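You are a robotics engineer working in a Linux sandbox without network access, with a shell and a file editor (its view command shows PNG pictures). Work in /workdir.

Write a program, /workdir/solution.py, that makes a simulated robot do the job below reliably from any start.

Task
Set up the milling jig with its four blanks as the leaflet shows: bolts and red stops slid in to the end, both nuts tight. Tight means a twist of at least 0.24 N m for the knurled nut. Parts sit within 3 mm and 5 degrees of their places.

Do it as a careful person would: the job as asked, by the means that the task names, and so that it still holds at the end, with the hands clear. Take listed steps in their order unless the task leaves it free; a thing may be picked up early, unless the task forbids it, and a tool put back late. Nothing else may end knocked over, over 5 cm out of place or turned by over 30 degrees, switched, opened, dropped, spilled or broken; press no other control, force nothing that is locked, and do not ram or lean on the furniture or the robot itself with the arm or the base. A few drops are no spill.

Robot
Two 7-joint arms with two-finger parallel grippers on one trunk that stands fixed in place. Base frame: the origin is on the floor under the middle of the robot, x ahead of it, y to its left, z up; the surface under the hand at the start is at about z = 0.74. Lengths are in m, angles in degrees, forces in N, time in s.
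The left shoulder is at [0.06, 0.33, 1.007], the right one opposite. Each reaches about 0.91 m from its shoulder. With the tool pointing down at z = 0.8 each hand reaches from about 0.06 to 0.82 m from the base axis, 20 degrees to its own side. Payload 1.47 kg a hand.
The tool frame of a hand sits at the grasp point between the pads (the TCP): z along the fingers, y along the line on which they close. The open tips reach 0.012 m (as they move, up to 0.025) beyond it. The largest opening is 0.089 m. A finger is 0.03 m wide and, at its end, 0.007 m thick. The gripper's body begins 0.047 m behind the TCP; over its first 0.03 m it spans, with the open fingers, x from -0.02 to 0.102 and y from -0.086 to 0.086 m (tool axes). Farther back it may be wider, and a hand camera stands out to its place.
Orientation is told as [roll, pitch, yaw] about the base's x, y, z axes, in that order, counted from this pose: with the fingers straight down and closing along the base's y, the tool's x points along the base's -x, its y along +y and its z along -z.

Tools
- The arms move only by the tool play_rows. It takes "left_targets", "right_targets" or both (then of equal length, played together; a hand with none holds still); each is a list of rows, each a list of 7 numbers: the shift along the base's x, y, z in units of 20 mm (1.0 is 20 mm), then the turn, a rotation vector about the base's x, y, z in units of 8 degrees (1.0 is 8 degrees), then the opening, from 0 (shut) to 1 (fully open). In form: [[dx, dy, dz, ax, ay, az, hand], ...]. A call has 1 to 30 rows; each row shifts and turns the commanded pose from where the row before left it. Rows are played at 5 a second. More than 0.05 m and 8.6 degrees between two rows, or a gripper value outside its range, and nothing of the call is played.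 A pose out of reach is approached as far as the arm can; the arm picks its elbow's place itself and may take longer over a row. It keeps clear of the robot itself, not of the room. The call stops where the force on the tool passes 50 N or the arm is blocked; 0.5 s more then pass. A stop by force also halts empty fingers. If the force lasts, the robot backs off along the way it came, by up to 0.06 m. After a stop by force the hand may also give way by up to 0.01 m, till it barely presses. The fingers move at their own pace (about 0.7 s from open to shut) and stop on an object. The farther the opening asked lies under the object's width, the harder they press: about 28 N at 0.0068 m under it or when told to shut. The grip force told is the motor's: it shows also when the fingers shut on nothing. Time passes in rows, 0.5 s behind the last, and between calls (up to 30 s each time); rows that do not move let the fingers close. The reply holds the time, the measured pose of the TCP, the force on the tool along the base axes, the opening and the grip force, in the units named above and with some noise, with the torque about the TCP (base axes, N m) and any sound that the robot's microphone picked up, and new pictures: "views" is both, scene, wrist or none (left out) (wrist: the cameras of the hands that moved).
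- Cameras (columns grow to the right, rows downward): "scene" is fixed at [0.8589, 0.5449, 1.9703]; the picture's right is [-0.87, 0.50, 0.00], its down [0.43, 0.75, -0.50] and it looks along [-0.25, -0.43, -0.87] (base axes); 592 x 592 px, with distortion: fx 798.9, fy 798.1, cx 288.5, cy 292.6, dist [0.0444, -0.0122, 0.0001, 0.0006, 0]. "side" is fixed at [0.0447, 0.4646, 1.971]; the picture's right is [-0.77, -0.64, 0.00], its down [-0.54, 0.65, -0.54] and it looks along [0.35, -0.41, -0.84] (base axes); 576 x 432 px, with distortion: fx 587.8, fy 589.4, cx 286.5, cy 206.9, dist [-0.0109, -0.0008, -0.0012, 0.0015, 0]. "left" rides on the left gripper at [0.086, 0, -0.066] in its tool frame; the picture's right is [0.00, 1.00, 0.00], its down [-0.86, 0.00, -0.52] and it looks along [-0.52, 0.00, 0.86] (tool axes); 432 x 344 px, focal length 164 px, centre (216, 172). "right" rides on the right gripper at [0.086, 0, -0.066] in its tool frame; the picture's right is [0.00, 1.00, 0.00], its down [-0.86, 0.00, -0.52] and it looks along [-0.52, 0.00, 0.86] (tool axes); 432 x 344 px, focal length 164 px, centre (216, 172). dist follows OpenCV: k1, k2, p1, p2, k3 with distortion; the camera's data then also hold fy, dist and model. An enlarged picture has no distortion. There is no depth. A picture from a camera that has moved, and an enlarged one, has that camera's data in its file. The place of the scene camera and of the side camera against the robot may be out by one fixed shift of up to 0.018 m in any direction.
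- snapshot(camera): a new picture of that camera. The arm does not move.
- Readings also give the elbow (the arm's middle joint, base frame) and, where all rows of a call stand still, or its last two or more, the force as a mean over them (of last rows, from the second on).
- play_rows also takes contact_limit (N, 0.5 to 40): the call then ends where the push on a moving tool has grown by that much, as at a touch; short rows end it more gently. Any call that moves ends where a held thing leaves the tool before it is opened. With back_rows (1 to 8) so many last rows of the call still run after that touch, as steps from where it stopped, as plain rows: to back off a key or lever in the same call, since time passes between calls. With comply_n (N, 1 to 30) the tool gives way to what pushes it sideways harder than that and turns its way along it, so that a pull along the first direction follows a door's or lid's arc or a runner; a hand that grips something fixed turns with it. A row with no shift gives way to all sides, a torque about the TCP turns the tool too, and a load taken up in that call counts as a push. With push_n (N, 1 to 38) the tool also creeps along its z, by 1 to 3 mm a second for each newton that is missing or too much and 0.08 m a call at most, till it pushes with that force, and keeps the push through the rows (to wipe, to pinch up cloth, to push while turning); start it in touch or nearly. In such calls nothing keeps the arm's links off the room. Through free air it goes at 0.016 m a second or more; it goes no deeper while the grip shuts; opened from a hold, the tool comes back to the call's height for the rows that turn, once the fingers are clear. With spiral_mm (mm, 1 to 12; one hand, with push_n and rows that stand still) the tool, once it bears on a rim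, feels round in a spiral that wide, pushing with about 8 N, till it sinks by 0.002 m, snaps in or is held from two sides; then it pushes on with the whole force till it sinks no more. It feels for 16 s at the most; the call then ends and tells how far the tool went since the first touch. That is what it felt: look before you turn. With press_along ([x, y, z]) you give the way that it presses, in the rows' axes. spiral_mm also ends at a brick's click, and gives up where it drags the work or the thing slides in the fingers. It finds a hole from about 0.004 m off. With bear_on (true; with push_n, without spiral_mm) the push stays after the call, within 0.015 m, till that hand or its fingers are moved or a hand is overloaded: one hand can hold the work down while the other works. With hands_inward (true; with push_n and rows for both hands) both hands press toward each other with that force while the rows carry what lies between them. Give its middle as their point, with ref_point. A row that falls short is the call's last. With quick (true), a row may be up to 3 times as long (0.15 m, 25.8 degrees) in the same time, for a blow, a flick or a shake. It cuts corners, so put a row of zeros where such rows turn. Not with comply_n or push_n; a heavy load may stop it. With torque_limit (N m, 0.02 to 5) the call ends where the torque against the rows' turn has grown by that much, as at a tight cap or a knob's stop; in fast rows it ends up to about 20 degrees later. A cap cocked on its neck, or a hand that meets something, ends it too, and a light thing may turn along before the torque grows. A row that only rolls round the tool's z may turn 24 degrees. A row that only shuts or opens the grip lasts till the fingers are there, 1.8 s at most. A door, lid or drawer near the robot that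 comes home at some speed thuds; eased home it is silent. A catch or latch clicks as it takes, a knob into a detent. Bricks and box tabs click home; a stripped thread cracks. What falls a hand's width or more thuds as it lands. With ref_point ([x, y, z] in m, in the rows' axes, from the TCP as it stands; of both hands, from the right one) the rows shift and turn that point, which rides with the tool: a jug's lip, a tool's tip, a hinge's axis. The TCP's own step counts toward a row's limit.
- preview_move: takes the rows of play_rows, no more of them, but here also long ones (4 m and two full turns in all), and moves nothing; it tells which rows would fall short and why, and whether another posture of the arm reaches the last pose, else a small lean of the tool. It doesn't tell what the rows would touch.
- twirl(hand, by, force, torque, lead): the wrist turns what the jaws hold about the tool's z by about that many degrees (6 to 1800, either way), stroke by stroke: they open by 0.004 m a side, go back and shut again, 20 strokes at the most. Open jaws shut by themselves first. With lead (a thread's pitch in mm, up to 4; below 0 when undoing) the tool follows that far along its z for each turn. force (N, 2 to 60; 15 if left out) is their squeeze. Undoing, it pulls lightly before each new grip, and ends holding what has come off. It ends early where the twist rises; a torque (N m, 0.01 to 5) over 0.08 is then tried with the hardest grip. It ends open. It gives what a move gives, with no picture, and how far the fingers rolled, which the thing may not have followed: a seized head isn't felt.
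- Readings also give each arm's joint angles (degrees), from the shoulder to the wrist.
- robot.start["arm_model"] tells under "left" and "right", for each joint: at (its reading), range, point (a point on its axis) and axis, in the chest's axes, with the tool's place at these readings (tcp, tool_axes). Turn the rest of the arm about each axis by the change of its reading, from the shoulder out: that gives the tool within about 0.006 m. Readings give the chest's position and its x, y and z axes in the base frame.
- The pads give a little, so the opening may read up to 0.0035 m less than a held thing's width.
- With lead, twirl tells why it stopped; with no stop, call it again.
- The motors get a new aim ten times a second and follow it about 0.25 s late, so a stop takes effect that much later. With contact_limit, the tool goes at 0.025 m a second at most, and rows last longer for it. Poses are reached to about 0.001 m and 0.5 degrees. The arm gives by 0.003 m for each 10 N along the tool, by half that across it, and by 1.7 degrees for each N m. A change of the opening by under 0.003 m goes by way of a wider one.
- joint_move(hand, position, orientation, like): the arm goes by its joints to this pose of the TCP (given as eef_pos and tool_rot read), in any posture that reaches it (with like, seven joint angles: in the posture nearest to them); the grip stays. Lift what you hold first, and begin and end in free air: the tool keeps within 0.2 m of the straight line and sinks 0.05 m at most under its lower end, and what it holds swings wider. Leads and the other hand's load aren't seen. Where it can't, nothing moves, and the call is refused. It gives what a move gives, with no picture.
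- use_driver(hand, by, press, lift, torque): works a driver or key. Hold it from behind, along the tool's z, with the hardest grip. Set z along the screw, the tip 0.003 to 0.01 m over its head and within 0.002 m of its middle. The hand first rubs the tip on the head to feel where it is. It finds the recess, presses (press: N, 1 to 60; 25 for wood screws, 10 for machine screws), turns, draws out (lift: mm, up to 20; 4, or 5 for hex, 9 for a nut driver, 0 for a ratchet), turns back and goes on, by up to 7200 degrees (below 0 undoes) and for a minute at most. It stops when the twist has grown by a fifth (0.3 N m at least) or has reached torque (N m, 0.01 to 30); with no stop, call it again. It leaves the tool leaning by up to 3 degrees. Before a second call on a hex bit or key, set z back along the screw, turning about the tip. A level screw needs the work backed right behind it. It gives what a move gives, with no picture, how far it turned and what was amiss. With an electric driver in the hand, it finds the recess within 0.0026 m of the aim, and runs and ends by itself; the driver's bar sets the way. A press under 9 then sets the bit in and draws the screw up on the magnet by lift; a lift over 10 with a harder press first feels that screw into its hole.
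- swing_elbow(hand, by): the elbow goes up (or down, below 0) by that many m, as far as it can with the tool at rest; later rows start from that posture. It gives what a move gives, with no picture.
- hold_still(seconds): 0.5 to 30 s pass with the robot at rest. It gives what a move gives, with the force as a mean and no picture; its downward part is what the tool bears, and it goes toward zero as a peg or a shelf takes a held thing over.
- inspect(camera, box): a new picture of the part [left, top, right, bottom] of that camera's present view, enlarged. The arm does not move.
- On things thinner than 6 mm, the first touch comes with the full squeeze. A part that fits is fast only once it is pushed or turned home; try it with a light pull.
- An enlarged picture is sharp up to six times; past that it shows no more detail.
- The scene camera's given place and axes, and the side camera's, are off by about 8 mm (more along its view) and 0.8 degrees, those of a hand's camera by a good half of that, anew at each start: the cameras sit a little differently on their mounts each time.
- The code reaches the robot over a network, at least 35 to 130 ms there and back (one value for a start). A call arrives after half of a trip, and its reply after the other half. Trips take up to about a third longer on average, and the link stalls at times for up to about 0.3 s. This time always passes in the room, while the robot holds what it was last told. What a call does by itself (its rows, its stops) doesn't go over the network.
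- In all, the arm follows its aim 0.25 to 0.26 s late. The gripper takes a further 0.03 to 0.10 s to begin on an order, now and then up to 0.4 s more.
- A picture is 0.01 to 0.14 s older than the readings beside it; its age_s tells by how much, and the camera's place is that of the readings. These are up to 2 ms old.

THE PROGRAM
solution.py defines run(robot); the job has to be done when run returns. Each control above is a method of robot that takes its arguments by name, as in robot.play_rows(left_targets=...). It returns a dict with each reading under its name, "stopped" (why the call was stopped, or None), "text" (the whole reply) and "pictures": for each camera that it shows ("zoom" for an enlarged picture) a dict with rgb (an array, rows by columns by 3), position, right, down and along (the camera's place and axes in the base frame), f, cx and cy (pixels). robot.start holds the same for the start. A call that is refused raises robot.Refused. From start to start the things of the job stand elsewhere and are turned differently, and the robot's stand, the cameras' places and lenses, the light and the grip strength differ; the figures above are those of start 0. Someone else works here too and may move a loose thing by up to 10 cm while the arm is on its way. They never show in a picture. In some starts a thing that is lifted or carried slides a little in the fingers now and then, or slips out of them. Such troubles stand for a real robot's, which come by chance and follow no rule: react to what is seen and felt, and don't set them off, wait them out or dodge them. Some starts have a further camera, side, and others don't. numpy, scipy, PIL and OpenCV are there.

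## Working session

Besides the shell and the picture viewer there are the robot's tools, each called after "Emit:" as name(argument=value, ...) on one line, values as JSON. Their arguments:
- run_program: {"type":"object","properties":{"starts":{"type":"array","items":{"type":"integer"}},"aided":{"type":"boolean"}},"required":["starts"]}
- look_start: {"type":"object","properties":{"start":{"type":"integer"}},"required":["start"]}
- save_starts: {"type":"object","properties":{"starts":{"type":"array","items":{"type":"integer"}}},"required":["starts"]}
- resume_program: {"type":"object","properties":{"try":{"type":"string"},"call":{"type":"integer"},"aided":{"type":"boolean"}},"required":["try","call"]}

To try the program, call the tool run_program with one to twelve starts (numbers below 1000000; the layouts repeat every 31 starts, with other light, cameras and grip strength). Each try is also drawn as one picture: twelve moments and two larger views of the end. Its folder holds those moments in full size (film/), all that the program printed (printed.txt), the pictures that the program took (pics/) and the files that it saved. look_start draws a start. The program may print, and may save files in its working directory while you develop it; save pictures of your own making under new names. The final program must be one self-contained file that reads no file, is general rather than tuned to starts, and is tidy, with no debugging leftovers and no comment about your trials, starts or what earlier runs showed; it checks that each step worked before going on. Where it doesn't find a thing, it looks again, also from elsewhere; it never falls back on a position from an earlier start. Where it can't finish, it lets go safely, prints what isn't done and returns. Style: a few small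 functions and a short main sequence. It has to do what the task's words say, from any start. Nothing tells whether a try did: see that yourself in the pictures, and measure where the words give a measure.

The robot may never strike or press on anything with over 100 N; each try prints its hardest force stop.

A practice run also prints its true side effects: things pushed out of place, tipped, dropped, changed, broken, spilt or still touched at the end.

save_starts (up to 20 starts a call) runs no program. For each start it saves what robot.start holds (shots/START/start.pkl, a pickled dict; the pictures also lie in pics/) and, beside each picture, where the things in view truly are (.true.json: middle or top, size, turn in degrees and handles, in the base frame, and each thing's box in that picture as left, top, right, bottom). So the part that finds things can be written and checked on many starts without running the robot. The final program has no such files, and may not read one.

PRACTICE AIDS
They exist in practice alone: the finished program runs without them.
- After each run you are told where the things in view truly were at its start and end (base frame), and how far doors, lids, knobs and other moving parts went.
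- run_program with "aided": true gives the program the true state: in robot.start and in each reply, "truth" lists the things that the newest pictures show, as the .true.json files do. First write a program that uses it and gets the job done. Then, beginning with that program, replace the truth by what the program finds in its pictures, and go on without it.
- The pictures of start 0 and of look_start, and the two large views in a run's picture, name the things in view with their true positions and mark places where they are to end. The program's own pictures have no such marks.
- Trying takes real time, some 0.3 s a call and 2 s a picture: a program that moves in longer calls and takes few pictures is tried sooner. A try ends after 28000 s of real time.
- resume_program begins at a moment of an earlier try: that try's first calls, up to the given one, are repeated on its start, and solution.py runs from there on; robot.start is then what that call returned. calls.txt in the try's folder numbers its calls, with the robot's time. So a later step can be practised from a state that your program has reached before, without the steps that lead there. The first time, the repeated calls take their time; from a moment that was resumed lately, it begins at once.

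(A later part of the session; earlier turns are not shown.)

```bash
cd /workdir; ls -la . src dev runs; wc src/*.py dev/*.py
```

```text
.:
total 64
drwxr-xr-x  8 agent agent  4096 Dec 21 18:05 .
drwxr-xr-x 22 root  root   4096 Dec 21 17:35 ..
drwxr-xr-x  2 agent agent  4096 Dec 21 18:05 dev
drwxr-xr-x  2 agent agent  4096 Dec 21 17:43 pics
drwxr-xr-x  7 agent agent  4096 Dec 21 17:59 runs
drwxr-xr-x 14 agent agent  4096 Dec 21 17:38 shots
-rw-r--r--  1 agent agent 28656 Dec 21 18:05 solution.py
drwxr-xr-x  2 agent agent  4096 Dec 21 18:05 src
drwxr-xr-x  3 agent agent  4096 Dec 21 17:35 start0

dev:
total 52
drwxr-xr-x 2 agent agent 4096 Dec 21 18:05 .
drwxr-xr-x 8 agent agent 4096 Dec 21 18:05 ..
-rw-r--r-- 1 agent agent 2842 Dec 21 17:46 base.py
-rw-r--r-- 1 agent agent 2825 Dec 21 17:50 fit0.py
-rw-r--r-- 1 agent agent  621 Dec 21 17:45 geo.py
-rw-r--r-- 1 agent agent 1873 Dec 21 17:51 jigfit.py
-rw-r--r-- 1 agent agent 1437 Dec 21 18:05 mainsurvey.py
-rw-r--r-- 1 agent agent  700 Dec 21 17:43 mont.py
-rw-r--r-- 1 agent agent 3641 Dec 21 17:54 partfit.py
-rw-r--r-- 1 agent agent 1502 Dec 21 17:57 t1.py
-rw-r--r-- 1 agent agent  758 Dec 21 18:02 t2.py
-rw-r--r-- 1 agent agent  606 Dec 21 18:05 t3.py
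-rw-r--r-- 1 agent agent  360 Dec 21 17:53 x1.npy

runs:
total 28
drwxr-xr-x 7 agent agent 4096 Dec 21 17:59 .
drwxr-xr-x 8 agent agent 4096 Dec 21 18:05 ..
drwxr-xr-x 4 agent agent 4096 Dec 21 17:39 002_start1
drwxr-xr-x 4 agent agent 4096 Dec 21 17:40 003_start1
drwxr-xr-x 4 agent agent 4096 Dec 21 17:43 004_start1
drwxr-xr-x 4 agent agent 4096 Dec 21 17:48 005_start1
drwxr-xr-x 4 agent agent 4096 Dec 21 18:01 006_start7

src:
total 40
drwxr-xr-x 2 agent agent  4096 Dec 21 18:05 .
drwxr-xr-x 8 agent agent  4096 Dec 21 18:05 ..
-rw-r--r-- 1 agent agent  9246 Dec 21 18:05 a_shapes.py
-rw-r--r-- 1 agent agent 12176 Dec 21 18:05 b_vision.py
-rw-r--r-- 1 agent agent  5797 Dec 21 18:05 c_arm.py
  226  1138  9246 src/a_shapes.py
  234  1520 12176 src/b_vision.py
  139   665  5797 src/c_arm.py
   51   148  2842 dev/base.py
   52   137  2825 dev/fit0.py
   13    32   621 dev/geo.py
   28   114  1873 dev/jigfit.py
   23    78  1437 dev/mainsurvey.py
   13    45   700 dev/mont.py
   64   176  3641 dev/partfit.py
   26    70  1502 dev/t1.py
   16    30   758 dev/t2.py
   11    22   606 dev/t3.py
  896  4175 44024 total
```

```bash
cd /workdir; cat src/a_shapes.py
```

```text
"""Set up the milling jig: bolts, stops, pin, liners, blanks, clamps, washers and nuts.

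Everything is found with the two hand cameras, by fitting the edges of known shapes.
Poses are 4 x 4 matrices, lengths are in m and angles in degrees.
"""
from dataclasses import dataclass
from functools import cache, cached_property
from itertools import product

import cv2
import numpy as np
from numpy.linalg import inv, norm
from scipy.ndimage import map_coordinates, maximum_filter
from scipy.spatial.transform import Rotation

TABLE = 0.74
DOWN = np.diag([-1.0, 1.0, -1.0, 1.0])


# ---------------------------------------------------------------- poses

def at(x=0.0, y=0.0, z=0.0, yaw=0.0, pitch=0.0, roll=0.0):
    pose = np.eye(4)
    pose[:3, :3] = Rotation.from_euler("xyz", [roll, pitch, yaw], degrees=True).as_matrix()
    pose[:3, 3] = x, y, z
    return pose


def angles(pose):
    """Yaw, pitch and roll."""
    return Rotation.from_matrix(pose[:3, :3]).as_euler("xyz", degrees=True)[::-1]


def apply(pose, points):
    return np.asarray(points) @ pose[:3, :3].T + pose[:3, 3]


def twisted(pose, twist):
    """The pose after a small shift and turn (radians) along the base axes, about its own origin."""
    result = pose.copy()
    result[:3, :3] = Rotation.from_rotvec(twist[3:]).as_matrix() @ pose[:3, :3]
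    result[:3, 3] += twist[:3]
    return result


def apart(a, b):
    """Distance between two poses, seen from above."""
    return norm(a[:2, 3] - b[:2, 3])


def tilt(pose):
    """Angle between a pose's z and the vertical."""
    return np.degrees(np.arccos(np.clip(pose[2, 2], -1, 1)))


def ramp(value, low, high):
    return np.clip((value - low) / (high - low), 0, 1)


# ---------------------------------------------------------------- shapes

def segment(a, b):
    """Rows of point and direction along a straight edge."""
    a, b = np.array(a, float), np.array(b, float)
    count = int(np.clip(norm(b - a) / 0.0015, 3, 60))
    points = a + np.outer((np.arange(count) + 0.5) / count, b - a)
    return np.hstack([points, np.tile((b - a) / norm(b - a), (count, 1))])


def circle(radius, z, x=0.0, y=0.0):
    """Rows of point and direction along a level circle."""
    turn = np.linspace(0, 2 * np.pi, int(np.clip(radius * 4000, 24, 72)), endpoint=False)
    c, s, zero = np.cos(turn), np.sin(turn), 0 * turn
    return np.c_[x + radius * c, y + radius * s, z + zero, -s, c, zero]


def spaced(low, high, step):
    return np.linspace(low, high, int(np.ceil((high - low) / step)) + 1)


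class Box:
    def __init__(self, x, y, z):
        self.low, self.high = np.array([x, y, z], float).T

    @cached_property
    def wire(self):
        corners = list(product(*zip(self.low, self.high)))
        return np.vstack([segment(corners[i], corners[i | bit])
                          for i in range(8) for bit in (1, 2, 4) if not i & bit])

    def edges(self, eye):
        return self.wire

    def crossing(self, points, rays, inset):
        ends = np.stack([(self.low + inset - points) / rays, (self.high - inset - points) / rays])
        return ends.min(0).max(1), ends.max(0).min(1)

    def skin(self, step):
        grid = np.array(list(product(*(spaced(a, b, step) for a, b in zip(self.low, self.high)))))
        return grid[((grid == self.low) | (grid == self.high)).any(1)]


class Cylinder:
    def __init__(self, radius, z):
        self.radius, self.z = radius, np.array(z, float)
        self.rims = [circle(radius, height) for height in z]

    def edges(self, eye):
        half = np.arccos(min(1.0, self.radius / (norm(eye[:2]) + 1e-9)))
        turns = np.arctan2(eye[1], eye[0]) + np.array([-half, half])
        sides = self.radius * np.c_[np.cos(turns), np.sin(turns)]
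        return np.vstack(self.rims + [segment([*xy, self.z[0]], [*xy, self.z[1]]) for xy in sides])

    def crossing(self, points, rays, inset):
        a, b = (rays[:, :2] ** 2).sum(1), (points[:, :2] * rays[:, :2]).sum(1)
        c = (points[:, :2] ** 2).sum(1) - (self.radius - inset) ** 2
        root = np.sqrt(np.maximum(b * b - a * c, 0))
        ends = ((self.z + [inset, -inset])[:, None] - points[:, 2]) / rays[:, 2]
        return np.maximum((-b - root) / a, ends.min(0)), np.minimum((root - b) / a, ends.max(0))

    def skin(self, step):
        rings = [(self.radius, z) for z in spaced(*self.z, step)]
        rings += product(spaced(0, self.radius, step)[:-1], self.z)
        return np.array([(r * np.cos(t), r * np.sin(t), z) for r, z in rings
                         for t in spaced(0, 2 * np.pi, step / max(r, 1e-6))])


def hidden(solids, points, eye, inset):
    """Which points the solids hide from the eye."""
    result = np.zeros(len(points), bool)
    for solid in solids:
        enter, leave = solid.crossing(points, eye - points + 1e-9, inset)
        result |= np.minimum(leave, 1) > np.maximum(enter, 0) + 1e-9
    return result


@dataclass(eq=False)
class Shape:
    name: str
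    colour: str
    solids: list
    marks: list = ()        # further edges: bores and chamfers
    period: int = 0         # it looks the same after this turn about z; 0 if it is round
    count: int = 0
    grip: float = 0.0       # height of the fingertips over its foot when held
    widths: tuple = ()      # its width there: along y, then along x

    def edges(self, eye):
        """The edges that can be seen from a point of the shape's own frame."""
        edges = np.vstack([solid.edges(eye) for solid in self.solids] + list(self.marks))
        return edges[~hidden(self.solids, edges[:, :3], eye, 0.0002)]

    @cache
    def skin(self, step=0.006):
        return np.vstack([solid.skin(step) for solid in self.solids])

    @cached_property
    def height(self):
        return self.skin()[:, 2].max()


def both(half):
    return -half, half


BOLT = Shape("bolt", "metal",
             [Box(both(0.0137), both(0.0097), (0.0003, 0.0092)), Cylinder(0.0055, (0.009, 0.0215)),
              Cylinder(0.005, (0.0215, 0.099))],
             [circle(0.004, 0.1)], period=180, count=2, grip=0.037, widths=(0.01,))
STOP = Shape("stop", "red",
             [Box(both(0.0222), both(0.0097), (0.0003, 0.008)),
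              Box((-0.0065, 0.0222), both(0.0054), (0.008, 0.0197)),
              Box((-0.0222, -0.0065), both(0.0054), (0.008, 0.0397))],
             period=360, count=2, grip=0.023, widths=(0.0114, 0.016))
PIN = Shape("pin", "yellow", [Cylinder(0.0079, (0.0008, 0.049))], [circle(0.0068, 0.05)],
            count=1, grip=0.027, widths=(0.016,))
LINER = Shape("liner", "bronze", [Cylinder(0.0219, (0.0008, 0.033))],
              [circle(0.0208, 0.034), circle(0.0185, 0.034), circle(0.01735, 0.0328)],
              count=4, grip=0.0225, widths=(0.044,))
BLANK = Shape("blank", "metal", [Cylinder(0.0169, (0.0008, 0.05)), Cylinder(0.0289, (0.0505, 0.061))],
              [circle(0.028, 0.062), circle(0.0109, 0.062), circle(0.01, 0.061)],
              count=4, grip=0.044, widths=(0.058,))
CLAMP = Shape("clamp", "blue", [Box(both(0.0358), both(0.0128), (0.0002, 0.0139))], [circle(0.0058, 0.014)],
              period=180, count=2, grip=0.002, widths=(0.026, 0.072))
WASHER = Shape("washer", "metal", [Cylinder(0.0124, (0.0004, 0.0075))],
               [circle(0.0119, 0.008), circle(0.0058, 0.008)], count=2, grip=0.0015, widths=(0.025,))
NUT = Shape("nut", "metal", [Cylinder(0.009, (0.0005, 0.0095)), Cylinder(0.0182, (0.0095, 0.0193))],
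            [circle(0.0173, 0.02), circle(0.0061, 0.02)], count=2, grip=0.006, widths=(0.036,))
PARTS = BOLT, STOP, PIN, LINER, BLANK, CLAMP, WASHER, NUT

# The jig's frame: on the table under the middle of the row of bores, x along the slots.
APRON, PLATE, MOUTH = 0.02, 0.04, -0.06
BORES, SLOTS, PIN_HOLE = (-0.135, -0.045, 0.045, 0.135), (-0.09, 0.09), -0.04


def plate_edges():
    corners = [(MOUTH, -0.185)]
    for y in SLOTS:
        corners += [(MOUTH, y - 0.00635), (0.0142, y - 0.00635), (0.0142, y + 0.00635), (MOUTH, y + 0.00635)]
    corners += [(MOUTH, 0.185), (0.045, 0.185), (0.045, -0.185), corners[0]]
    return ([segment((*a, PLATE), (*b, PLATE)) for a, b in zip(corners, corners[1:])]
            + [circle(0.02224, PLATE, 0, y) for y in BORES] + [circle(0.0081, PLATE, PIN_HOLE)])


JIG = Shape("jig", "metal", [Box((-0.1, 0.045), both(0.186), (0, APRON)),
                             Box((MOUTH, 0.045), both(0.185), (APRON, PLATE))])
JIG_TOP = Shape("jig", "metal", [], plate_edges(), period=360)


def tip_depth(opening):
    """How far the fingertips reach beyond the TCP; they swing on links."""
    return 0.0252 - 0.0547 + np.sqrt(0.0547 ** 2 - (opening / 2 - 0.009) ** 2)


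def finger(opening):
    """Boxes around the finger on the tool's +y side."""
    y, tip = opening / 2, tip_depth(opening)
    return [Box(both(0.015), (y, y + 0.007), (tip - 0.018, tip)),
            Box(both(0.015), (y, y + 0.012), (tip - 0.04, tip - 0.018)),
            Box(both(0.02), (y, y + 0.02), (tip - 0.056, tip - 0.04)),
            Box(both(0.02), (y, max(0.056, y + 0.042)), (-0.08, tip - 0.056))]


PALM = Box(both(0.02), (0, 0.05), (-0.08, -0.047))
HAND = [PALM, Box((-0.075, 0.05), (0, 0.065), (-0.32, -0.078)),
        Box((0.066, 0.104), (0, 0.022), (-0.09, -0.046)), Box((0.02, 0.09), (0, 0.015), (-0.16, -0.07))]
```

```bash
cd /workdir; cat src/b_vision.py
```

```text
# ---------------------------------------------------------------- pictures

SLIDE = np.eye(6)[[0, 1]]
SLIDE_AND_TURN = np.eye(6)[[0, 1, 5]]


class View:
    """A picture of a hand camera, with the hand's state at that moment."""

    def __init__(self, arm, picture, wide):
        self.arm, self.rgb, self.f = arm, picture["rgb"], picture["f"]
        self.centre = np.array([picture["cx"], picture["cy"]]) - 0.5
        self.told = np.eye(4)
        axes = np.c_[picture["right"], picture["down"], picture["along"]]
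        self.told[:3] = np.c_[Rotation.from_matrix(axes).as_matrix(), picture["position"]]
        self.tool_in_camera = inv(at(*arm.shift) @ self.told) @ arm.pose
        self.fingers = finger(arm.opening) + [PALM]
        smooth = cv2.GaussianBlur(self.rgb.astype(np.float32), (0, 0), 0.7)
        if wide:
            arm.wood = wood_colour(smooth, arm.wood)
        self.image = smooth / arm.wood
        self.fields = {}

    @property
    def pose(self):
        return at(*self.arm.shift) @ self.told @ self.arm.mount

    def project(self, points):
        """Pixels of points, and how they move (column, row) for each m along the base axes."""
        pose = self.pose
        local = (points - pose[:3, 3]) @ pose[:3, :3]
        depth = np.maximum(local[:, 2:], 1e-3)
        flat = local[:, :2] / depth
        slope = (pose[:3, :2].T - flat[:, :, None] * pose[:3, 2]) * (self.f / depth)[:, :, None]
        return flat * self.f + self.centre, slope

    def behind_fingers(self, points):
        to_tool = inv(at(*self.arm.shift) @ self.told @ self.tool_in_camera)
        local, eye = apply(to_tool, points), apply(to_tool, self.pose[:3, 3])
        local[:, 1] = abs(local[:, 1])
        return hidden(self.fingers, local, eye * [1, 0, 1], -0.0008)

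    def edges(self, shape, pose, others=()):
        """A shape's edges in view: points, pixels, normals, and the pixels' slopes."""
        eye = self.pose[:3, 3]
        edges = shape.edges(apply(inv(pose), eye))
        points = apply(pose, edges[:, :3])
        pixels, slope = self.project(points)
        along = np.einsum("nij,nj->ni", slope, edges[:, 3:] @ pose[:3, :3].T)
        normals = along[:, ::-1] * [1, -1] / (norm(along, axis=1)[:, None] + 1e-9)
        seen = ((pixels > 3) & (pixels < np.array(self.rgb.shape[1::-1]) - 4)).all(1)
        seen &= norm(along, axis=1) > 0.25 * norm(slope[:, 0], axis=1)
        seen &= ~self.behind_fingers(points)
        for other in others:
            back = inv(other.pose)
            seen &= ~hidden(other.shape.solids, apply(back, points), apply(back, eye), -0.001)
        return points[seen], pixels[seen], normals[seen], slope[seen]

    @cached_property
    def shade(self):
        return np.log(self.image + 0.3)

    def field(self, blur):
        """Edge strength (0 to 1) and doubled edge angle at each pixel, as one complex number."""
        blur = round(max(blur, 0.5) * 2) / 2
        if blur not in self.fields:
            gx, gy = (cv2.Sobel(self.shade, -1, *order, scale=1 / 8) for order in ((1, 0), (0, 1)))
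            strength = (gx * gx + gy * gy).sum(2) + 0.03 ** 2
            pair = np.dstack([(gx * gx - gy * gy).sum(2), 2 * (gx * gy).sum(2)]) / strength[..., None]
            pair = cv2.GaussianBlur(pair, (0, 0), blur)
            self.fields[blur] = pair[..., 0] + 1j * pair[..., 1]
        return self.fields[blur]

    def nearest_edges(self, pixels, normals, reach):
        """How far along each normal the picture has an edge, and whether it has one."""
        steps = np.arange(-reach - 1, reach + 1.1, 0.5)
        spots = pixels[:, None, None] + normals[:, None, None] * steps[:, None, None]
        spots = spots + (normals[:, ::-1] * [1, -1])[:, None, None] * np.array([-1, 0, 1])[:, None]
        where = spots[..., 1], spots[..., 0]
        profile = np.dstack([map_coordinates(self.shade[..., c], where, order=1, mode="nearest").mean(2)
                             for c in range(3)])
        strength, steps = norm(profile[:, 2:] - profile[:, :-2], axis=2), steps[1:-1]
        a, b, c = strength[:, :-2], strength[:, 1:-1], strength[:, 2:]
        merit = np.where((b >= a) & (b >= c) & (b > 0.02), b ** 0.5 * np.exp(-(steps[1:-1] / reach) ** 2), 0)
        best = np.arange(len(pixels)), merit.argmax(1)
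        fine = 0.25 * (a - c)[best] / np.minimum((a - 2 * b + c)[best], -1e-9)
        return steps[1:-1][best[1]] + np.clip(fine, -0.25, 0.25), merit[best] > 0

    @cached_property
    def colours(self):
        """For each colour, how much each pixel has it (0 to 1), beside whether the pixel shows the table."""
        r, g, b = self.shade.transpose(2, 0, 1)
        warm, green, light = r - b, g - (r + b) / 2, self.image.mean(2)
        blue, red = ramp(-warm, 0.55, 0.75), ramp(-green, 0.1, 0.2)
        shares = {"blue": blue, "red": red, "yellow": ramp(green, 0.06, 0.14),
                  "bronze": ramp(warm, 0.06, 0.2) * (1 - red),
                  "metal": np.maximum(ramp(-warm, 0.12, 0.26), ramp(-light, -0.45, -0.3)) * (1 - blue) * (1 - red)}
        rows, columns = np.mgrid[:light.shape[0]:4, :light.shape[1]:4]
        rays = np.c_[(np.c_[columns.ravel(), rows.ravel()] - self.centre) / self.f, np.ones(rows.size)]
        covered = self.behind_fingers(apply(self.pose, rays)).reshape(rows.shape).astype(np.float32)
        free = 1 - cv2.resize(cv2.dilate(covered, np.ones((3, 3))), light.shape[::-1])
        return {name: np.dstack([share * free, free]).astype(np.float32) for name, share in shares.items()}


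def wood_colour(image, before):
    """The table's colour in a picture, or the earlier one where too little of the table shows."""
    pixels = image[:200:3, ::3].reshape(-1, 3)
    r, g, b = (pixels / (pixels.sum(1, keepdims=True) + 1)).T
    wood = (abs(r - b - 0.17) < 0.09) & (abs(g - (r + b) / 2) < 0.03) & (pixels.sum(1) > 90)
    return np.median(pixels[wood], axis=0) if wood.mean() > 0.1 else before


def robust_solve(slopes, misses, scale, damping):
    """Least squares in which misses well beyond the scale count less and less."""
    step = np.zeros(slopes.shape[1])
    for _ in range(8):
        weighted = slopes.T / (1 + ((misses - slopes @ step) / scale) ** 2)
        step = np.linalg.solve(weighted @ slopes + np.diag(damping), weighted @ misses)
    return step


def edge_misses(view, shape, pose, reach, others=()):
    """Points of a shape's edges, how their pixels move across the edge, and the pixels they miss it by."""
    points, pixels, normals, slope = view.edges(shape, pose, others)
    misses, found = view.nearest_edges(pixels, normals, reach)
    return points[found], np.einsum("ni,nij->nj", normals, slope)[found], misses[found]


def twist_slopes(points, gradients, centre):
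    return np.hstack([gradients, np.cross(points - centre, gradients)])


def refine(views, shape, pose, freedom, others=(), reaches=(5, 3, 2, 2)):
    """Move a pose within the given twists till the shape's edges lie on those of the pictures."""
    for reach in reaches:
        points, gradients, misses = (np.concatenate(column) for column in
                                     zip(*(edge_misses(view, shape, pose, reach, others) for view in views)))
        slopes = twist_slopes(points, gradients, pose[:3, 3]) @ freedom.T
        damping = 100 + 1e5 * (freedom[:, :3] ** 2).sum(1)
        pose = twisted(pose, robust_solve(slopes, misses, reach / 4, damping) @ freedom)
    return pose


def agreement(views, shape, pose, shifts, blur, others=()):
    """For each shift of the pose: how well the pictures' edges agree with the shape's (0 to 1)."""
    total, count = np.zeros(len(shifts)), 0
    for view in views:
        points, pixels, normals, slope = view.edges(shape, pose, others)
        if len(points) == 0:
            continue
        field = view.field(blur * view.f / norm(pose[:3, 3] - view.told[:3, 3]))
        columns, rows = np.rint(pixels[:, :, None] + slope @ shifts.T).astype(int).transpose(1, 0, 2)
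        values = field[rows.clip(0, field.shape[0] - 1), columns.clip(0, field.shape[1] - 1)]
        total += (((normals[:, 0] - 1j * normals[:, 1]) ** 2) @ values).real
        count += len(points)
    return total / (count + 20)


def quality(views, shape, pose, others=()):
    return agreement(views, shape, pose, np.zeros((1, 3)), 0, others)[0]


def search(views, shape, poses, axes, span, step, others=()):
    """The best few of these poses, each shifted by up to the span along the two axes."""
    grid = np.array(list(product(spaced(-span, span, step), repeat=2))) @ axes
    scores = np.array([agreement(views, shape, pose, grid, step / 2, others) for pose in poses])
    return [at(*grid[scores[i].argmax()]) @ poses[i] for i in np.argsort(-scores.max(1))[:3]]


def locate(views, shape, guess, span, turns=(0,), others=(), step=0.001):
    """The pose of a thing that rests near the guess, and the quality of that fit."""
    poses = [twisted(guess, np.radians([0, 0, 0, 0, 0, turn])) for turn in turns]
    freedom = SLIDE_AND_TURN if shape.period or tilt(guess) > 20 else SLIDE
    fits = [refine(views, shape, pose, freedom, others)
            for pose in search(views, shape, poses, SLIDE[:, :3], span, step, others)]
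    return max(((pose, quality(views, shape, pose, others)) for pose in fits), key=lambda fit: fit[1])


def calibrate(arm, views, jig):
    """Find how the camera sits on its mount, and how the arm's frame is shifted against the jig's pose."""
    for reach in (12, 10, 8, 6, 4, 3, 2, 2):
        slopes, all_misses = [], []
        for view in views:
            points, gradients, misses = edge_misses(view, JIG_TOP, jig, reach)
            camera = view.pose
            mount = twist_slopes(points, gradients, camera[:3, 3]) @ np.kron(np.eye(2), camera[:3, :3])
            slopes.append(np.c_[-mount, -gradients, twist_slopes(points, gradients, jig[:3, 3])[:, 5]])
            all_misses.append(misses)
        damping = [1e5] * 3 + [1e4] * 3 + [1e5] * 3 + [1e3]
        step = robust_solve(np.vstack(slopes), np.concatenate(all_misses), reach / 4, damping)
        arm.mount = arm.mount @ twisted(np.eye(4), step[:6])
        arm.shift = arm.shift + step[6:9]
        jig = twisted(jig, np.r_[np.zeros(5), step[9]])
    return jig


# ---------------------------------------------------------------- the table seen from above

CELL, CORNER, CELLS = 0.002, np.array([0.15, -0.8]), (480, 800)


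def layer(views, colour, z):
    """How much of a colour the pictures show at each cell of the level plane at this height."""
    total = 0
    for view in views:
        camera = view.pose
        plane = np.c_[[0, CELL, 0], [CELL, 0, 0], np.r_[CORNER, z] - camera[:3, 3]]
        lens = np.array([[view.f, 0, view.centre[0]], [0, view.f, view.centre[1]], [0, 0, 1]])
        total = total + cv2.warpPerspective(view.colours[colour], lens @ camera[:3, :3].T @ plane, CELLS[::-1],
                                            flags=cv2.INTER_LINEAR | cv2.WARP_INVERSE_MAP)
    return total[..., 0] / (total[..., 1] + 0.05)


def stencil(points, rim):
    """A filter that answers 1 where a colour fills the outline of these points and no more."""
    half = int(abs(points[:, :2]).max() / CELL) + rim + 2
    inside = np.zeros((2 * half + 1,) * 2, np.uint8)
    inside[tuple(np.rint(points[:, :2] / CELL).astype(int).T + half)] = 1
    inside = cv2.morphologyEx(inside, cv2.MORPH_CLOSE, np.ones((5, 5), np.uint8))
    disc = cv2.getStructuringElement(cv2.MORPH_ELLIPSE, (2 * rim + 1,) * 2)
    around = cv2.dilate(inside, disc) - inside
    return (inside / inside.sum() - around / around.sum()).astype(np.float32)


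def blobs(shares, points, turns, rim, count):
    """The places (x, y, turn, score) where the outline of these points best fits a layer."""
    scores = np.array([cv2.filter2D(shares, -1, stencil(apply(at(yaw=turn), points), rim)) for turn in turns])
    best = scores.max(0)
    peaks = np.argwhere((best == maximum_filter(best, 11)) & (best > 0.1))
    peaks = peaks[np.argsort(-best[tuple(peaks.T)])[:count]]
    return [(*(CORNER + CELL * peak), turns[scores[:, peak[0], peak[1]].argmax()], best[tuple(peak)])
            for peak in peaks]
```

```bash
cd /workdir; cat src/c_arm.py; cat dev/mainsurvey.py
```

```text
# ---------------------------------------------------------------- arms

FULL_OPENING = 0.089
LENS = at(0.0865, 0, -0.0668, yaw=90) @ at(roll=-31.13)


class Trouble(Exception):
    """A step went wrong; it may be tried again."""


def tool_at(x, y, z, yaw, lean=0.0):
    return at(x, y, z, yaw, lean) @ DOWN


def raised(pose, by):
    return at(z=by) @ pose


def eased(count):
    """Shares of a way after each of so many rows, gentle at both ends."""
    speed = np.minimum(1, np.minimum(np.arange(count) + 0.7, np.arange(count)[::-1] + 0.6) / 1.7)
    return np.cumsum(speed) / speed.sum()


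class Arm:
    def __init__(self, robot, name):
        self.robot, self.name, self.side = robot, name, 1 if name == "left" else -1
        self.shoulder = np.array([0.06, 0.33 * self.side, 1.007])
        self.reply = robot.start
        self.asked = self.opening
        self.mount, self.shift = np.eye(4), np.zeros(3)
        self.wood = np.array([140, 115, 85], np.float32)

    def read(self, key):
        return np.array(self.reply[f"{self.name}_{key}"])

    @property
    def pose(self):
        return at(*self.read("eef_pos") + self.shift, *self.read("tool_rot")[::-1]) @ DOWN

    @property
    def opening(self):
        return float(self.read("opening"))

    def bearing(self, pose):
        x, y = pose[:2, 3] - self.shoulder[:2]
        return np.degrees(np.arctan2(y, x))

    def winding(self, pose):
        """The hand's turn against the arm; the wrist's stops are near 0 and 360."""
        return (angles(pose @ DOWN)[0] - self.bearing(pose)) % 360

    def slack(self, pose):
        """How much farther the arm could stretch at this pose; below 0 if it doesn't get there."""
        axis = pose[:3, 2]
        hub = pose[:3, 3] - 0.247 * axis - self.shoulder
        stretch = np.hypot(hub @ axis, norm(np.cross(hub, axis)) - 0.076)
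        return min(0.645 - stretch, stretch - 0.15) if 8 < self.winding(pose) < 352 else -1.0

    def way(self, start, end):
        """The poses after each row of a straight move that keeps the wrist within its stops."""
        first, last = (np.r_[pose[:3, 3], angles(pose @ DOWN)] for pose in (start, end))
        change = last - first
        change[3:] = (change[3:] + 180) % 360 - 180
        if abs(change[3]) > 12 or apart(start, end) > 0.08:
            change[3] = self.winding(end) - self.winding(start) + self.bearing(end) - self.bearing(start)
        count = 1
        while (np.diff(eased(count), prepend=0).max() * max(norm(change[:3]) / 0.045, norm(change[3:]) / 8.3) > 1):
            count += 1
        return [at(*first + share * change) @ DOWN for share in eased(count)]

    def play(self, rows, **options):
        """Play rows; the answer is why they were stopped, or None."""
        for first in range(0, len(rows), 30):
            self.reply = self.robot.play_rows(**{f"{self.name}_targets": rows[first:first + 30]}, **options)
            if self.reply["stopped"]:
                break
        return self.reply["stopped"]

    def still(self, count):
        return [[0.0] * 6 + [min(1.0, self.asked / FULL_OPENING)]] * count

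    def rows(self, *poses):
        rows, last = [], self.pose
        for goal in poses:
            for pose in self.way(last, goal):
                turn = Rotation.from_matrix((pose @ inv(last))[:3, :3]).as_rotvec(degrees=True)
                rows.append([*((pose - last)[:3, 3] / 0.02).tolist(), *(turn / 8).tolist(), self.still(1)[0][6]])
                last = pose
        return rows

    def move(self, *poses):
        """Move through free air."""
        stopped = self.play(self.rows(*poses) + self.still(1))
        if stopped:
            raise Trouble(f"the {self.name} arm was stopped: {stopped}")

    def feel(self, pose, force):
        """Move slowly; the answer is whether the tool touched something on the way."""
        return self.play(self.rows(pose), contact_limit=force) is not None

    def settle(self, pose, within=0.0003):
        for _ in range(4):
            if norm((pose - self.pose)[:3, 3]) + 0.03 * norm((pose - self.pose)[:3, :3]) < within + 0.0001:
                break
            self.move(pose)

    def grip(self, opening):
        self.asked = opening
        self.play(self.still(1))

    def straighten_elbow(self):
        """Bring the elbow back over the line from shoulder to hand, with the hand where it is."""
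        joints, pose = self.read("joint angles"), self.pose
        like = [-self.side * self.bearing(pose), joints[1] * np.cos(np.radians(joints[2])), 0, joints[3], 0,
                joints[5], self.side * (self.winding(pose) - 180)]
        self.reply = self.robot.joint_move(hand=self.name, position=self.read("eef_pos").tolist(),
                                           orientation=self.read("tool_rot").tolist(),
                                           like=[float(angle) for angle in like])

    def look(self):
        return View(self, self.robot.snapshot(camera=self.name)["pictures"][self.name], wide=True)

    def look_at(self, point, radius):
        """An enlarged picture of a ball around this point."""
        x, y, depth = apply(inv(self.pose @ LENS), point)
        size = np.array([216, 172])
        half = size * np.clip(163.5 * radius * norm([x, y, depth]) / depth ** 2 / 172, 1 / 6, 1)
        middle = np.clip(size + 163.5 * np.array([x, y]) / depth, half, 2 * size - half)
        box = [int(round(value)) for value in (*middle - half, *middle + half)]
        return View(self, self.robot.inspect(camera=self.name, box=box)["pictures"]["zoom"], wide=False)


def aimed(point, yaw, lean, distance):
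    """The tool pose from which the camera looks straight at a point."""
    pose = tool_at(0, 0, 0, yaw, lean)
    return at(*point - apply(pose @ LENS, [0, 0, distance])) @ pose

import pickle
def run(robot):
    arms=[Arm(robot,n) for n in('left','right')]
    V={'start':[View(a,robot.start['pictures'][a.name],True) for a in arms]}
    x,y,yaw,sc=blobs(layer(V['start'],'metal',TABLE+.035),JIG.skin(),range(-10,11,5),8,1)[0]
    print('jig',x,y,yaw,sc); jig=at(x,y,TABLE,yaw)
    def park(a): a.move(tool_at(.36,a.side*.56,1.02,a.side*90))
    park(arms[1])
    for a in arms:
        s=a.side; V[a.name]=[];V['cal'+a.name]=[]
        for yaw,dx,ys in((90,.03,(.05,.28,.5)),(270,-.13,(.5,.28,.05))):
            for yy in ys:
                a.move(tool_at(min(x,.59)+dx,s*yy,1.01,s*yaw)); V[a.name].append(a.look()); print(a.reply['clock'],a.read('eef_pos'),a.read('tool_rot'),a.read('joint angles'))
        for yaw,lean,d in((270,0,.2),(180,15,.2),(90,0,.2),(20,-15,.24)):
            P=apply(jig,[-.01,s*.08,PLATE]); T=aimed(P,s*yaw,lean,d); a.move(T); a.move(T); V['cal'+a.name].append(a.look_at(P,.09)); print(a.reply['clock'],a.slack(T),a.read('eef_pos'),a.read('tool_rot'),a.read('joint angles'))
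        a.move(raised(a.pose,.08)); park(a)
    for a in arms: a.robot=None; a.reply=None
    for vs in V.values():
        for v in vs:
            for k in('image','shade','colours'): v.__dict__.pop(k,None)
    import sys
    pickle.dump(({k:[dict(arm=v.arm.name,rgb=v.rgb,f=v.f,centre=v.centre,told=v.told,tool_in_camera=v.tool_in_camera) for v in vs] for k,vs in V.items()},jig),open('views.pkl','wb'))
```

View /workdir/start0/pics/000_scene.png

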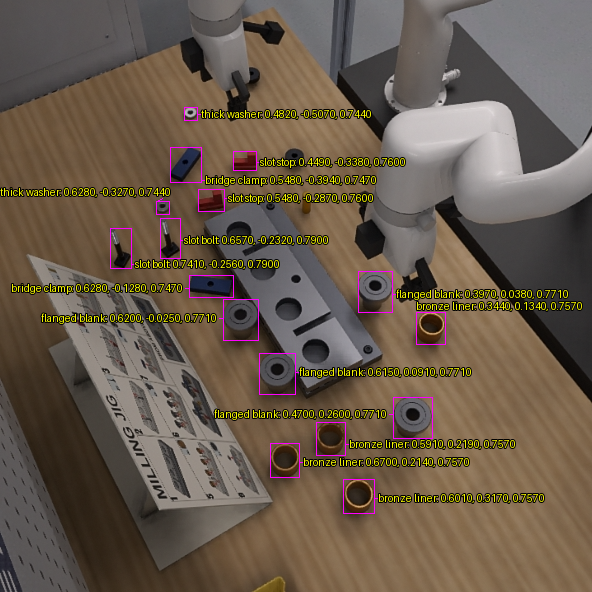

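Emit:
run_program(starts=[0,3])

```text
start 0: the program ran to its end; ended at 80 s after 53 calls; force stops 0; side effects: none; picture: runs/007_start0/film.png
truly, at the start (base frame, m): bronze liner middle [0.591, 0.219, 0.757], turned -118.0 degrees; flanged blank middle [0.47, 0.26, 0.771], turned -69.0 degrees; bronze liner middle [0.344, 0.134, 0.757], turned -148.0 degrees; flanged blank middle [0.397, 0.038, 0.771], turned 137.0 degrees; bronze liner middle [0.67, 0.214, 0.757], turned 25.0 degrees; flanged blank middle [0.62, -0.025, 0.771], turned 150.0 degrees; bronze liner middle [0.601, 0.317, 0.757], turned -80.0 degrees; flanged blank middle [0.615, 0.091, 0.771], turned 164.0 degrees; slot bolt middle [0.657, -0.232, 0.79], turned -80.0 degrees; slot stop middle [0.548, -0.287, 0.76], turned -109.0 degrees; bridge clamp middle [0.548, -0.394, 0.747], turned -147.0 degrees; thick washer middle [0.628, -0.327, 0.744], turned -70.0 degrees; slot bolt middle [0.741, -0.256, 0.79], turned -51.0 degrees; slot stop middle [0.449, -0.338, 0.76], turned -118.0 degrees; bridge clamp middle [0.628, -0.128, 0.747], turned -38.0 degrees; thick washer middle [0.482, -0.507, 0.744], turned -58.0 degrees
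truly, at the end (base frame, m): bronze liner middle [0.591, 0.219, 0.757], turned -118.0 degrees; flanged blank middle [0.47, 0.26, 0.771], turned -69.0 degrees; bronze liner middle [0.344, 0.134, 0.757], turned -148.0 degrees; flanged blank middle [0.397, 0.038, 0.771], turned 137.0 degrees; bronze liner middle [0.67, 0.214, 0.757], turned 25.0 degrees; flanged blank middle [0.62, -0.025, 0.771], turned 150.0 degrees; bronze liner middle [0.601, 0.317, 0.757], turned -80.0 degrees; flanged blank middle [0.615, 0.091, 0.771], turned 164.0 degrees; slot bolt middle [0.657, -0.232, 0.79], turned -80.0 degrees; slot stop middle [0.548, -0.287, 0.76], turned -109.0 degrees; bridge clamp middle [0.548, -0.394, 0.747], turned -147.0 degrees; thick washer middle [0.628, -0.327, 0.744], turned -70.0 degrees; slot bolt middle [0.741, -0.256, 0.79], turned -51.0 degrees; slot stop middle [0.449, -0.338, 0.76], turned -118.0 degrees; bridge clamp middle [0.628, -0.128, 0.747], turned -38.0 degrees; thick washer middle [0.482, -0.507, 0.744], turned -58.0 degrees
jig 0.536 -0.04800000000000004 0 0.6568189
7.4 [0.5653 0.0505 1.0108] [ 0.   0.1 89.9] [ 40.4  20.7 -14.5  83.6   5.3  76.4 -64.5]
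9.6 [0.5661 0.2814 1.0075] [ 0.   0.1 89.9] [ 25.8   6.5 -21.6 102.9   2.7  71.  -86.6]
11.8 [0.5675 0.4976 1.0131] [-0.1 -0.2 90.2] [  12.8   13.1  -35.    95.7    7.6   73.5 -113.4]
17.2 [0.405  0.5001 1.0088] [  0.2   0.  -90. ] [  5.1 -20.4 -27.5 128.   -9.8  70.3  72.4]
19.4 [0.4074 0.279  1.0104] [  0.1   0.  -90.1] [ 15.8 -24.8  -6.3 133.6  -2.8  70.9 100.8]
21.6 [0.4067 0.0508 1.0124] [ -0.1   0.1 -90. ] [ 24.8  -6.2  13.4 116.1   1.6  70.1 127.5]
24.6 0.16053633414598895 [0.5263 0.0499 0.8845] [ -0.1   0.  -90. ] [ 21.9  19.2  10.  106.5  -3.9  54.8 123.7]
29.0 0.21539016823416246 [0.5151 0.0323 0.8855] [-1.00e-01  1.51e+01  1.80e+02] [ 17.4  12.7  18.8 119.8 -21.3  37.6  51. ]
33.4 0.142925190047814 [0.525  0.0153 0.8841] [-0.3 -0.2 90. ] [  5.5  25.6  33.3 101.8 -16.7  57.5 -44.7]
37.1 0.21841019705998022 [0.4589 0.0065 0.9039] [ -0.1 -15.2  20.2] [  1.4  11.1  44.1 119.8 -28.8  49.  -96.8]
45.4 [ 0.5684 -0.05    1.01  ] [  0.3   0.  -90. ] [ 52.2  23.  -29.9  82.9  11.4  76.9 -68.2]
47.6 [ 0.5665 -0.2804  1.0116] [  0.1  -0.3 -90. ] [ 39.5   7.4 -35.9 102.3   4.3  71.7 -87.5]
49.9 [ 0.565  -0.4999  1.0084] [ -0.3   0.  -90. ] [  22.2   15.4  -46.6   96.1   11.4   73.8 -116.5]
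55.3 [ 0.4063 -0.5002  1.0105] [ 0.1  0.3 89.9] [ 15.3 -22.3 -35.8 127.4 -13.9  71.5  76.2]
57.5 [ 0.4045 -0.2791  1.0102] [ 0.2 -0.1 90.4] [ 23.9 -25.7 -13.1 133.8  -5.8  71.6 103.4]
59.7 [ 0.4065 -0.0497  1.0102] [-0.3  0.1 89.7] [ 32.5  -6.2   6.2 116.6   0.5  69.4 128.9]
62.6 0.20176742042689733 [ 0.5262 -0.1431  0.8841] [ 0.  -0.2 90. ] [ 23.3  11.5  -1.6 117.1   0.7  51.4 111.3]
67.0 0.22968014397766737 [ 0.5148 -0.1274  0.8852] [ 1.000e-01  1.500e+01 -1.796e+02] [ 20.7   3.6   4.9 131.6 -12.8  31.9  35.4]
71.4 0.1888581072880458 [ 0.5257 -0.1108  0.8846] [  0.2  -0.3 -90.2] [ 17.4  13.8   8.4 114.   -2.9  52.3 -62.5]
75.2 0.216242942155542 [ 0.4573 -0.1026  0.9044] [  0.3 -15.  -20. ] [  19.2   -3.3   14.6  134.6  -17.1   40.8 -113.9]

start 3: the program ran to its end; ended at 82 s after 53 calls; force stops 0; side effects: none; picture: runs/007_start3/film.png
truly, at the start (base frame, m): bronze liner middle [0.491, 0.076, 0.757], turned -95.0 degrees; flanged blank middle [0.681, -0.144, 0.771], turned 158.0 degrees; bronze liner middle [0.426, -0.136, 0.757], turned -80.0 degrees; flanged blank middle [0.793, 0.136, 0.771], turned -148.0 degrees; bronze liner middle [0.589, 0.329, 0.757], turned -166.0 degrees; flanged blank middle [0.614, 0.093, 0.771], turned -139.0 degrees; bronze liner middle [0.693, 0.337, 0.757], turned 44.0 degrees; flanged blank middle [0.611, 0.208, 0.771], turned -19.0 degrees; slot bolt middle [0.621, -0.391, 0.79], turned -80.0 degrees; slot stop middle [0.696, -0.267, 0.76], turned -152.0 degrees; bridge clamp middle [0.357, -0.212, 0.747], turned -45.0 degrees; thick washer middle [0.333, -0.304, 0.744], turned -7.0 degrees; slot bolt middle [0.584, -0.48, 0.79], turned -87.0 degrees; slot stop middle [0.64, -0.459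, 0.76], turned -77.0 degrees; bridge clamp middle [0.714, -0.573, 0.747], turned -176.0 degrees; thick washer middle [0.476, -0.322, 0.744], turned 45.0 degrees
truly, at the end (base frame, m): bronze liner middle [0.491, 0.076, 0.757], turned -95.0 degrees; flanged blank middle [0.681, -0.144, 0.771], turned 158.0 degrees; bronze liner middle [0.426, -0.136, 0.757], turned -80.0 degrees; flanged blank middle [0.793, 0.136, 0.771], turned -148.0 degrees; bronze liner middle [0.589, 0.329, 0.757], turned -166.0 degrees; flanged blank middle [0.614, 0.093, 0.771], turned -139.0 degrees; bronze liner middle [0.693, 0.337, 0.757], turned 44.0 degrees; flanged blank middle [0.611, 0.208, 0.771], turned -19.0 degrees; slot bolt middle [0.621, -0.391, 0.79], turned -80.0 degrees; slot stop middle [0.696, -0.267, 0.76], turned -152.0 degrees; bridge clamp middle [0.357, -0.212, 0.747], turned -45.0 degrees; thick washer middle [0.333, -0.304, 0.744], turned -7.0 degrees; slot bolt middle [0.584, -0.48, 0.79], turned -87.0 degrees; slot stop middle [0.64, -0.459, 0.76], turned -77.0 degrees; bridge clamp middle [0.714, -0.573, 0.747], turned -176.0 degrees; thick washer middle [0.476, -0.322, 0.744], turned 45.0 degrees
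jig 0.59 -0.14400000000000002 0 0.58695704
7.4 [0.6203 0.0505 1.0091] [ 0.  0. 90.] [ 30.4  32.2  -6.   65.9   3.2  82.  -65.1]
9.7 [0.6192 0.2808 1.0104] [ 0.  0. 90.] [ 14.1  17.  -10.8  88.5   3.3  74.8 -87.2]
11.9 [0.6214 0.4987 1.0107] [ 0.  0. 90.] [  -1.7   23.2  -19.5   80.7    7.7   77.4 -111.5]
17.3 [0.46   0.501  1.0107] [  0.2   0.  -89.9] [ 10.   -9.6 -31.  118.6  -5.2  69.6  71.2]
19.6 [0.4601 0.2793 1.0096] [ -0.1  -0.2 -90. ] [ 18.9 -14.4 -10.7 124.6  -2.6  69.6  99.4]
21.8 [0.4597 0.0502 1.0106] [ -0.1   0.  -90. ] [ 2.920e+01  2.200e+00  5.800e+00  1.072e+02 -1.000e-01  7.080e+01
  1.250e+02]
24.8 0.06515353597848172 [ 0.5797 -0.0463  0.8849] [  0.1   0.4 -90.1] [ 34.7  38.3   1.9  76.4  -1.7  65.5 126.8]
29.2 0.11500097814798937 [ 0.5695 -0.0635  0.8858] [  0.2  15.1 180. ] [ 29.6  30.5  12.9  93.2 -22.1  47.1  53.8]
33.6 0.045209056676228876 [ 0.5795 -0.0807  0.8842] [-0.2  0.2 90.1] [ 19.2  46.9  31.3  68.  -23.6  70.8 -40.1]
37.4 0.11513703107689466 [ 0.5129 -0.0888  0.9043] [ -0.1 -14.8  19.7] [ 13.8  34.4  42.9  91.3 -41.7  63.4 -90.2]
46.6 [ 0.6197 -0.0498  1.009 ] [ -0.1  -0.3 -89.8] [ 43.3  34.5 -26.6  65.3  14.6  83.4 -71.1]
48.9 [ 0.6198 -0.2795  1.0098] [  0.   -0.1 -90.2] [ 32.9  19.6 -33.7  88.2  11.   75.6 -91.8]
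51.1 [ 0.6202 -0.5002  1.0104] [  0.1   0.4 -89.7] [  11.8   26.3  -38.4   80.6   16.7   78.8 -117.3]
56.8 [ 0.4589 -0.5003  1.0102] [-0.1 -0.2 90.1] [ 34.8 -14.4 -52.9 118.6 -12.   70.6  76.7]
59.0 [ 0.4592 -0.2802  1.0103] [ 0.3 -0.1 90. ] [ 41.7 -16.7 -31.  124.4  -8.8  70.5 104.8]
61.2 [ 0.46   -0.0498  1.0102] [-0.2  0.1 89.8] [ 50.1   2.1 -15.3 107.4   0.4  70.4 124.9]
64.6 0.17659988926309583 [ 0.5795 -0.2399  0.8841] [ 0.   0.1 89.9] [ 35.8  17.9 -28.2 110.8  10.3  53.8  92.8]
69.0 0.2464776235751898 [ 0.569  -0.2246  0.8847] [  -0.2   15.3 -179.9] [ 30.    7.  -17.7 128.6  -2.   29.8  14.2]
73.5 0.17009237830507734 [ 0.5802 -0.2071  0.8839] [  0.2  -0.1 -90. ] [ 21.5  17.3  -8.9 109.3   3.1  53.5 -78.9]
77.3 0.21666942688658444 [ 0.5129 -0.1995  0.9045] [ -0.2 -15.1 -20.1] [  22.3   -2.2   -3.2  134.1  -16.2   37.5 -128.8]
```

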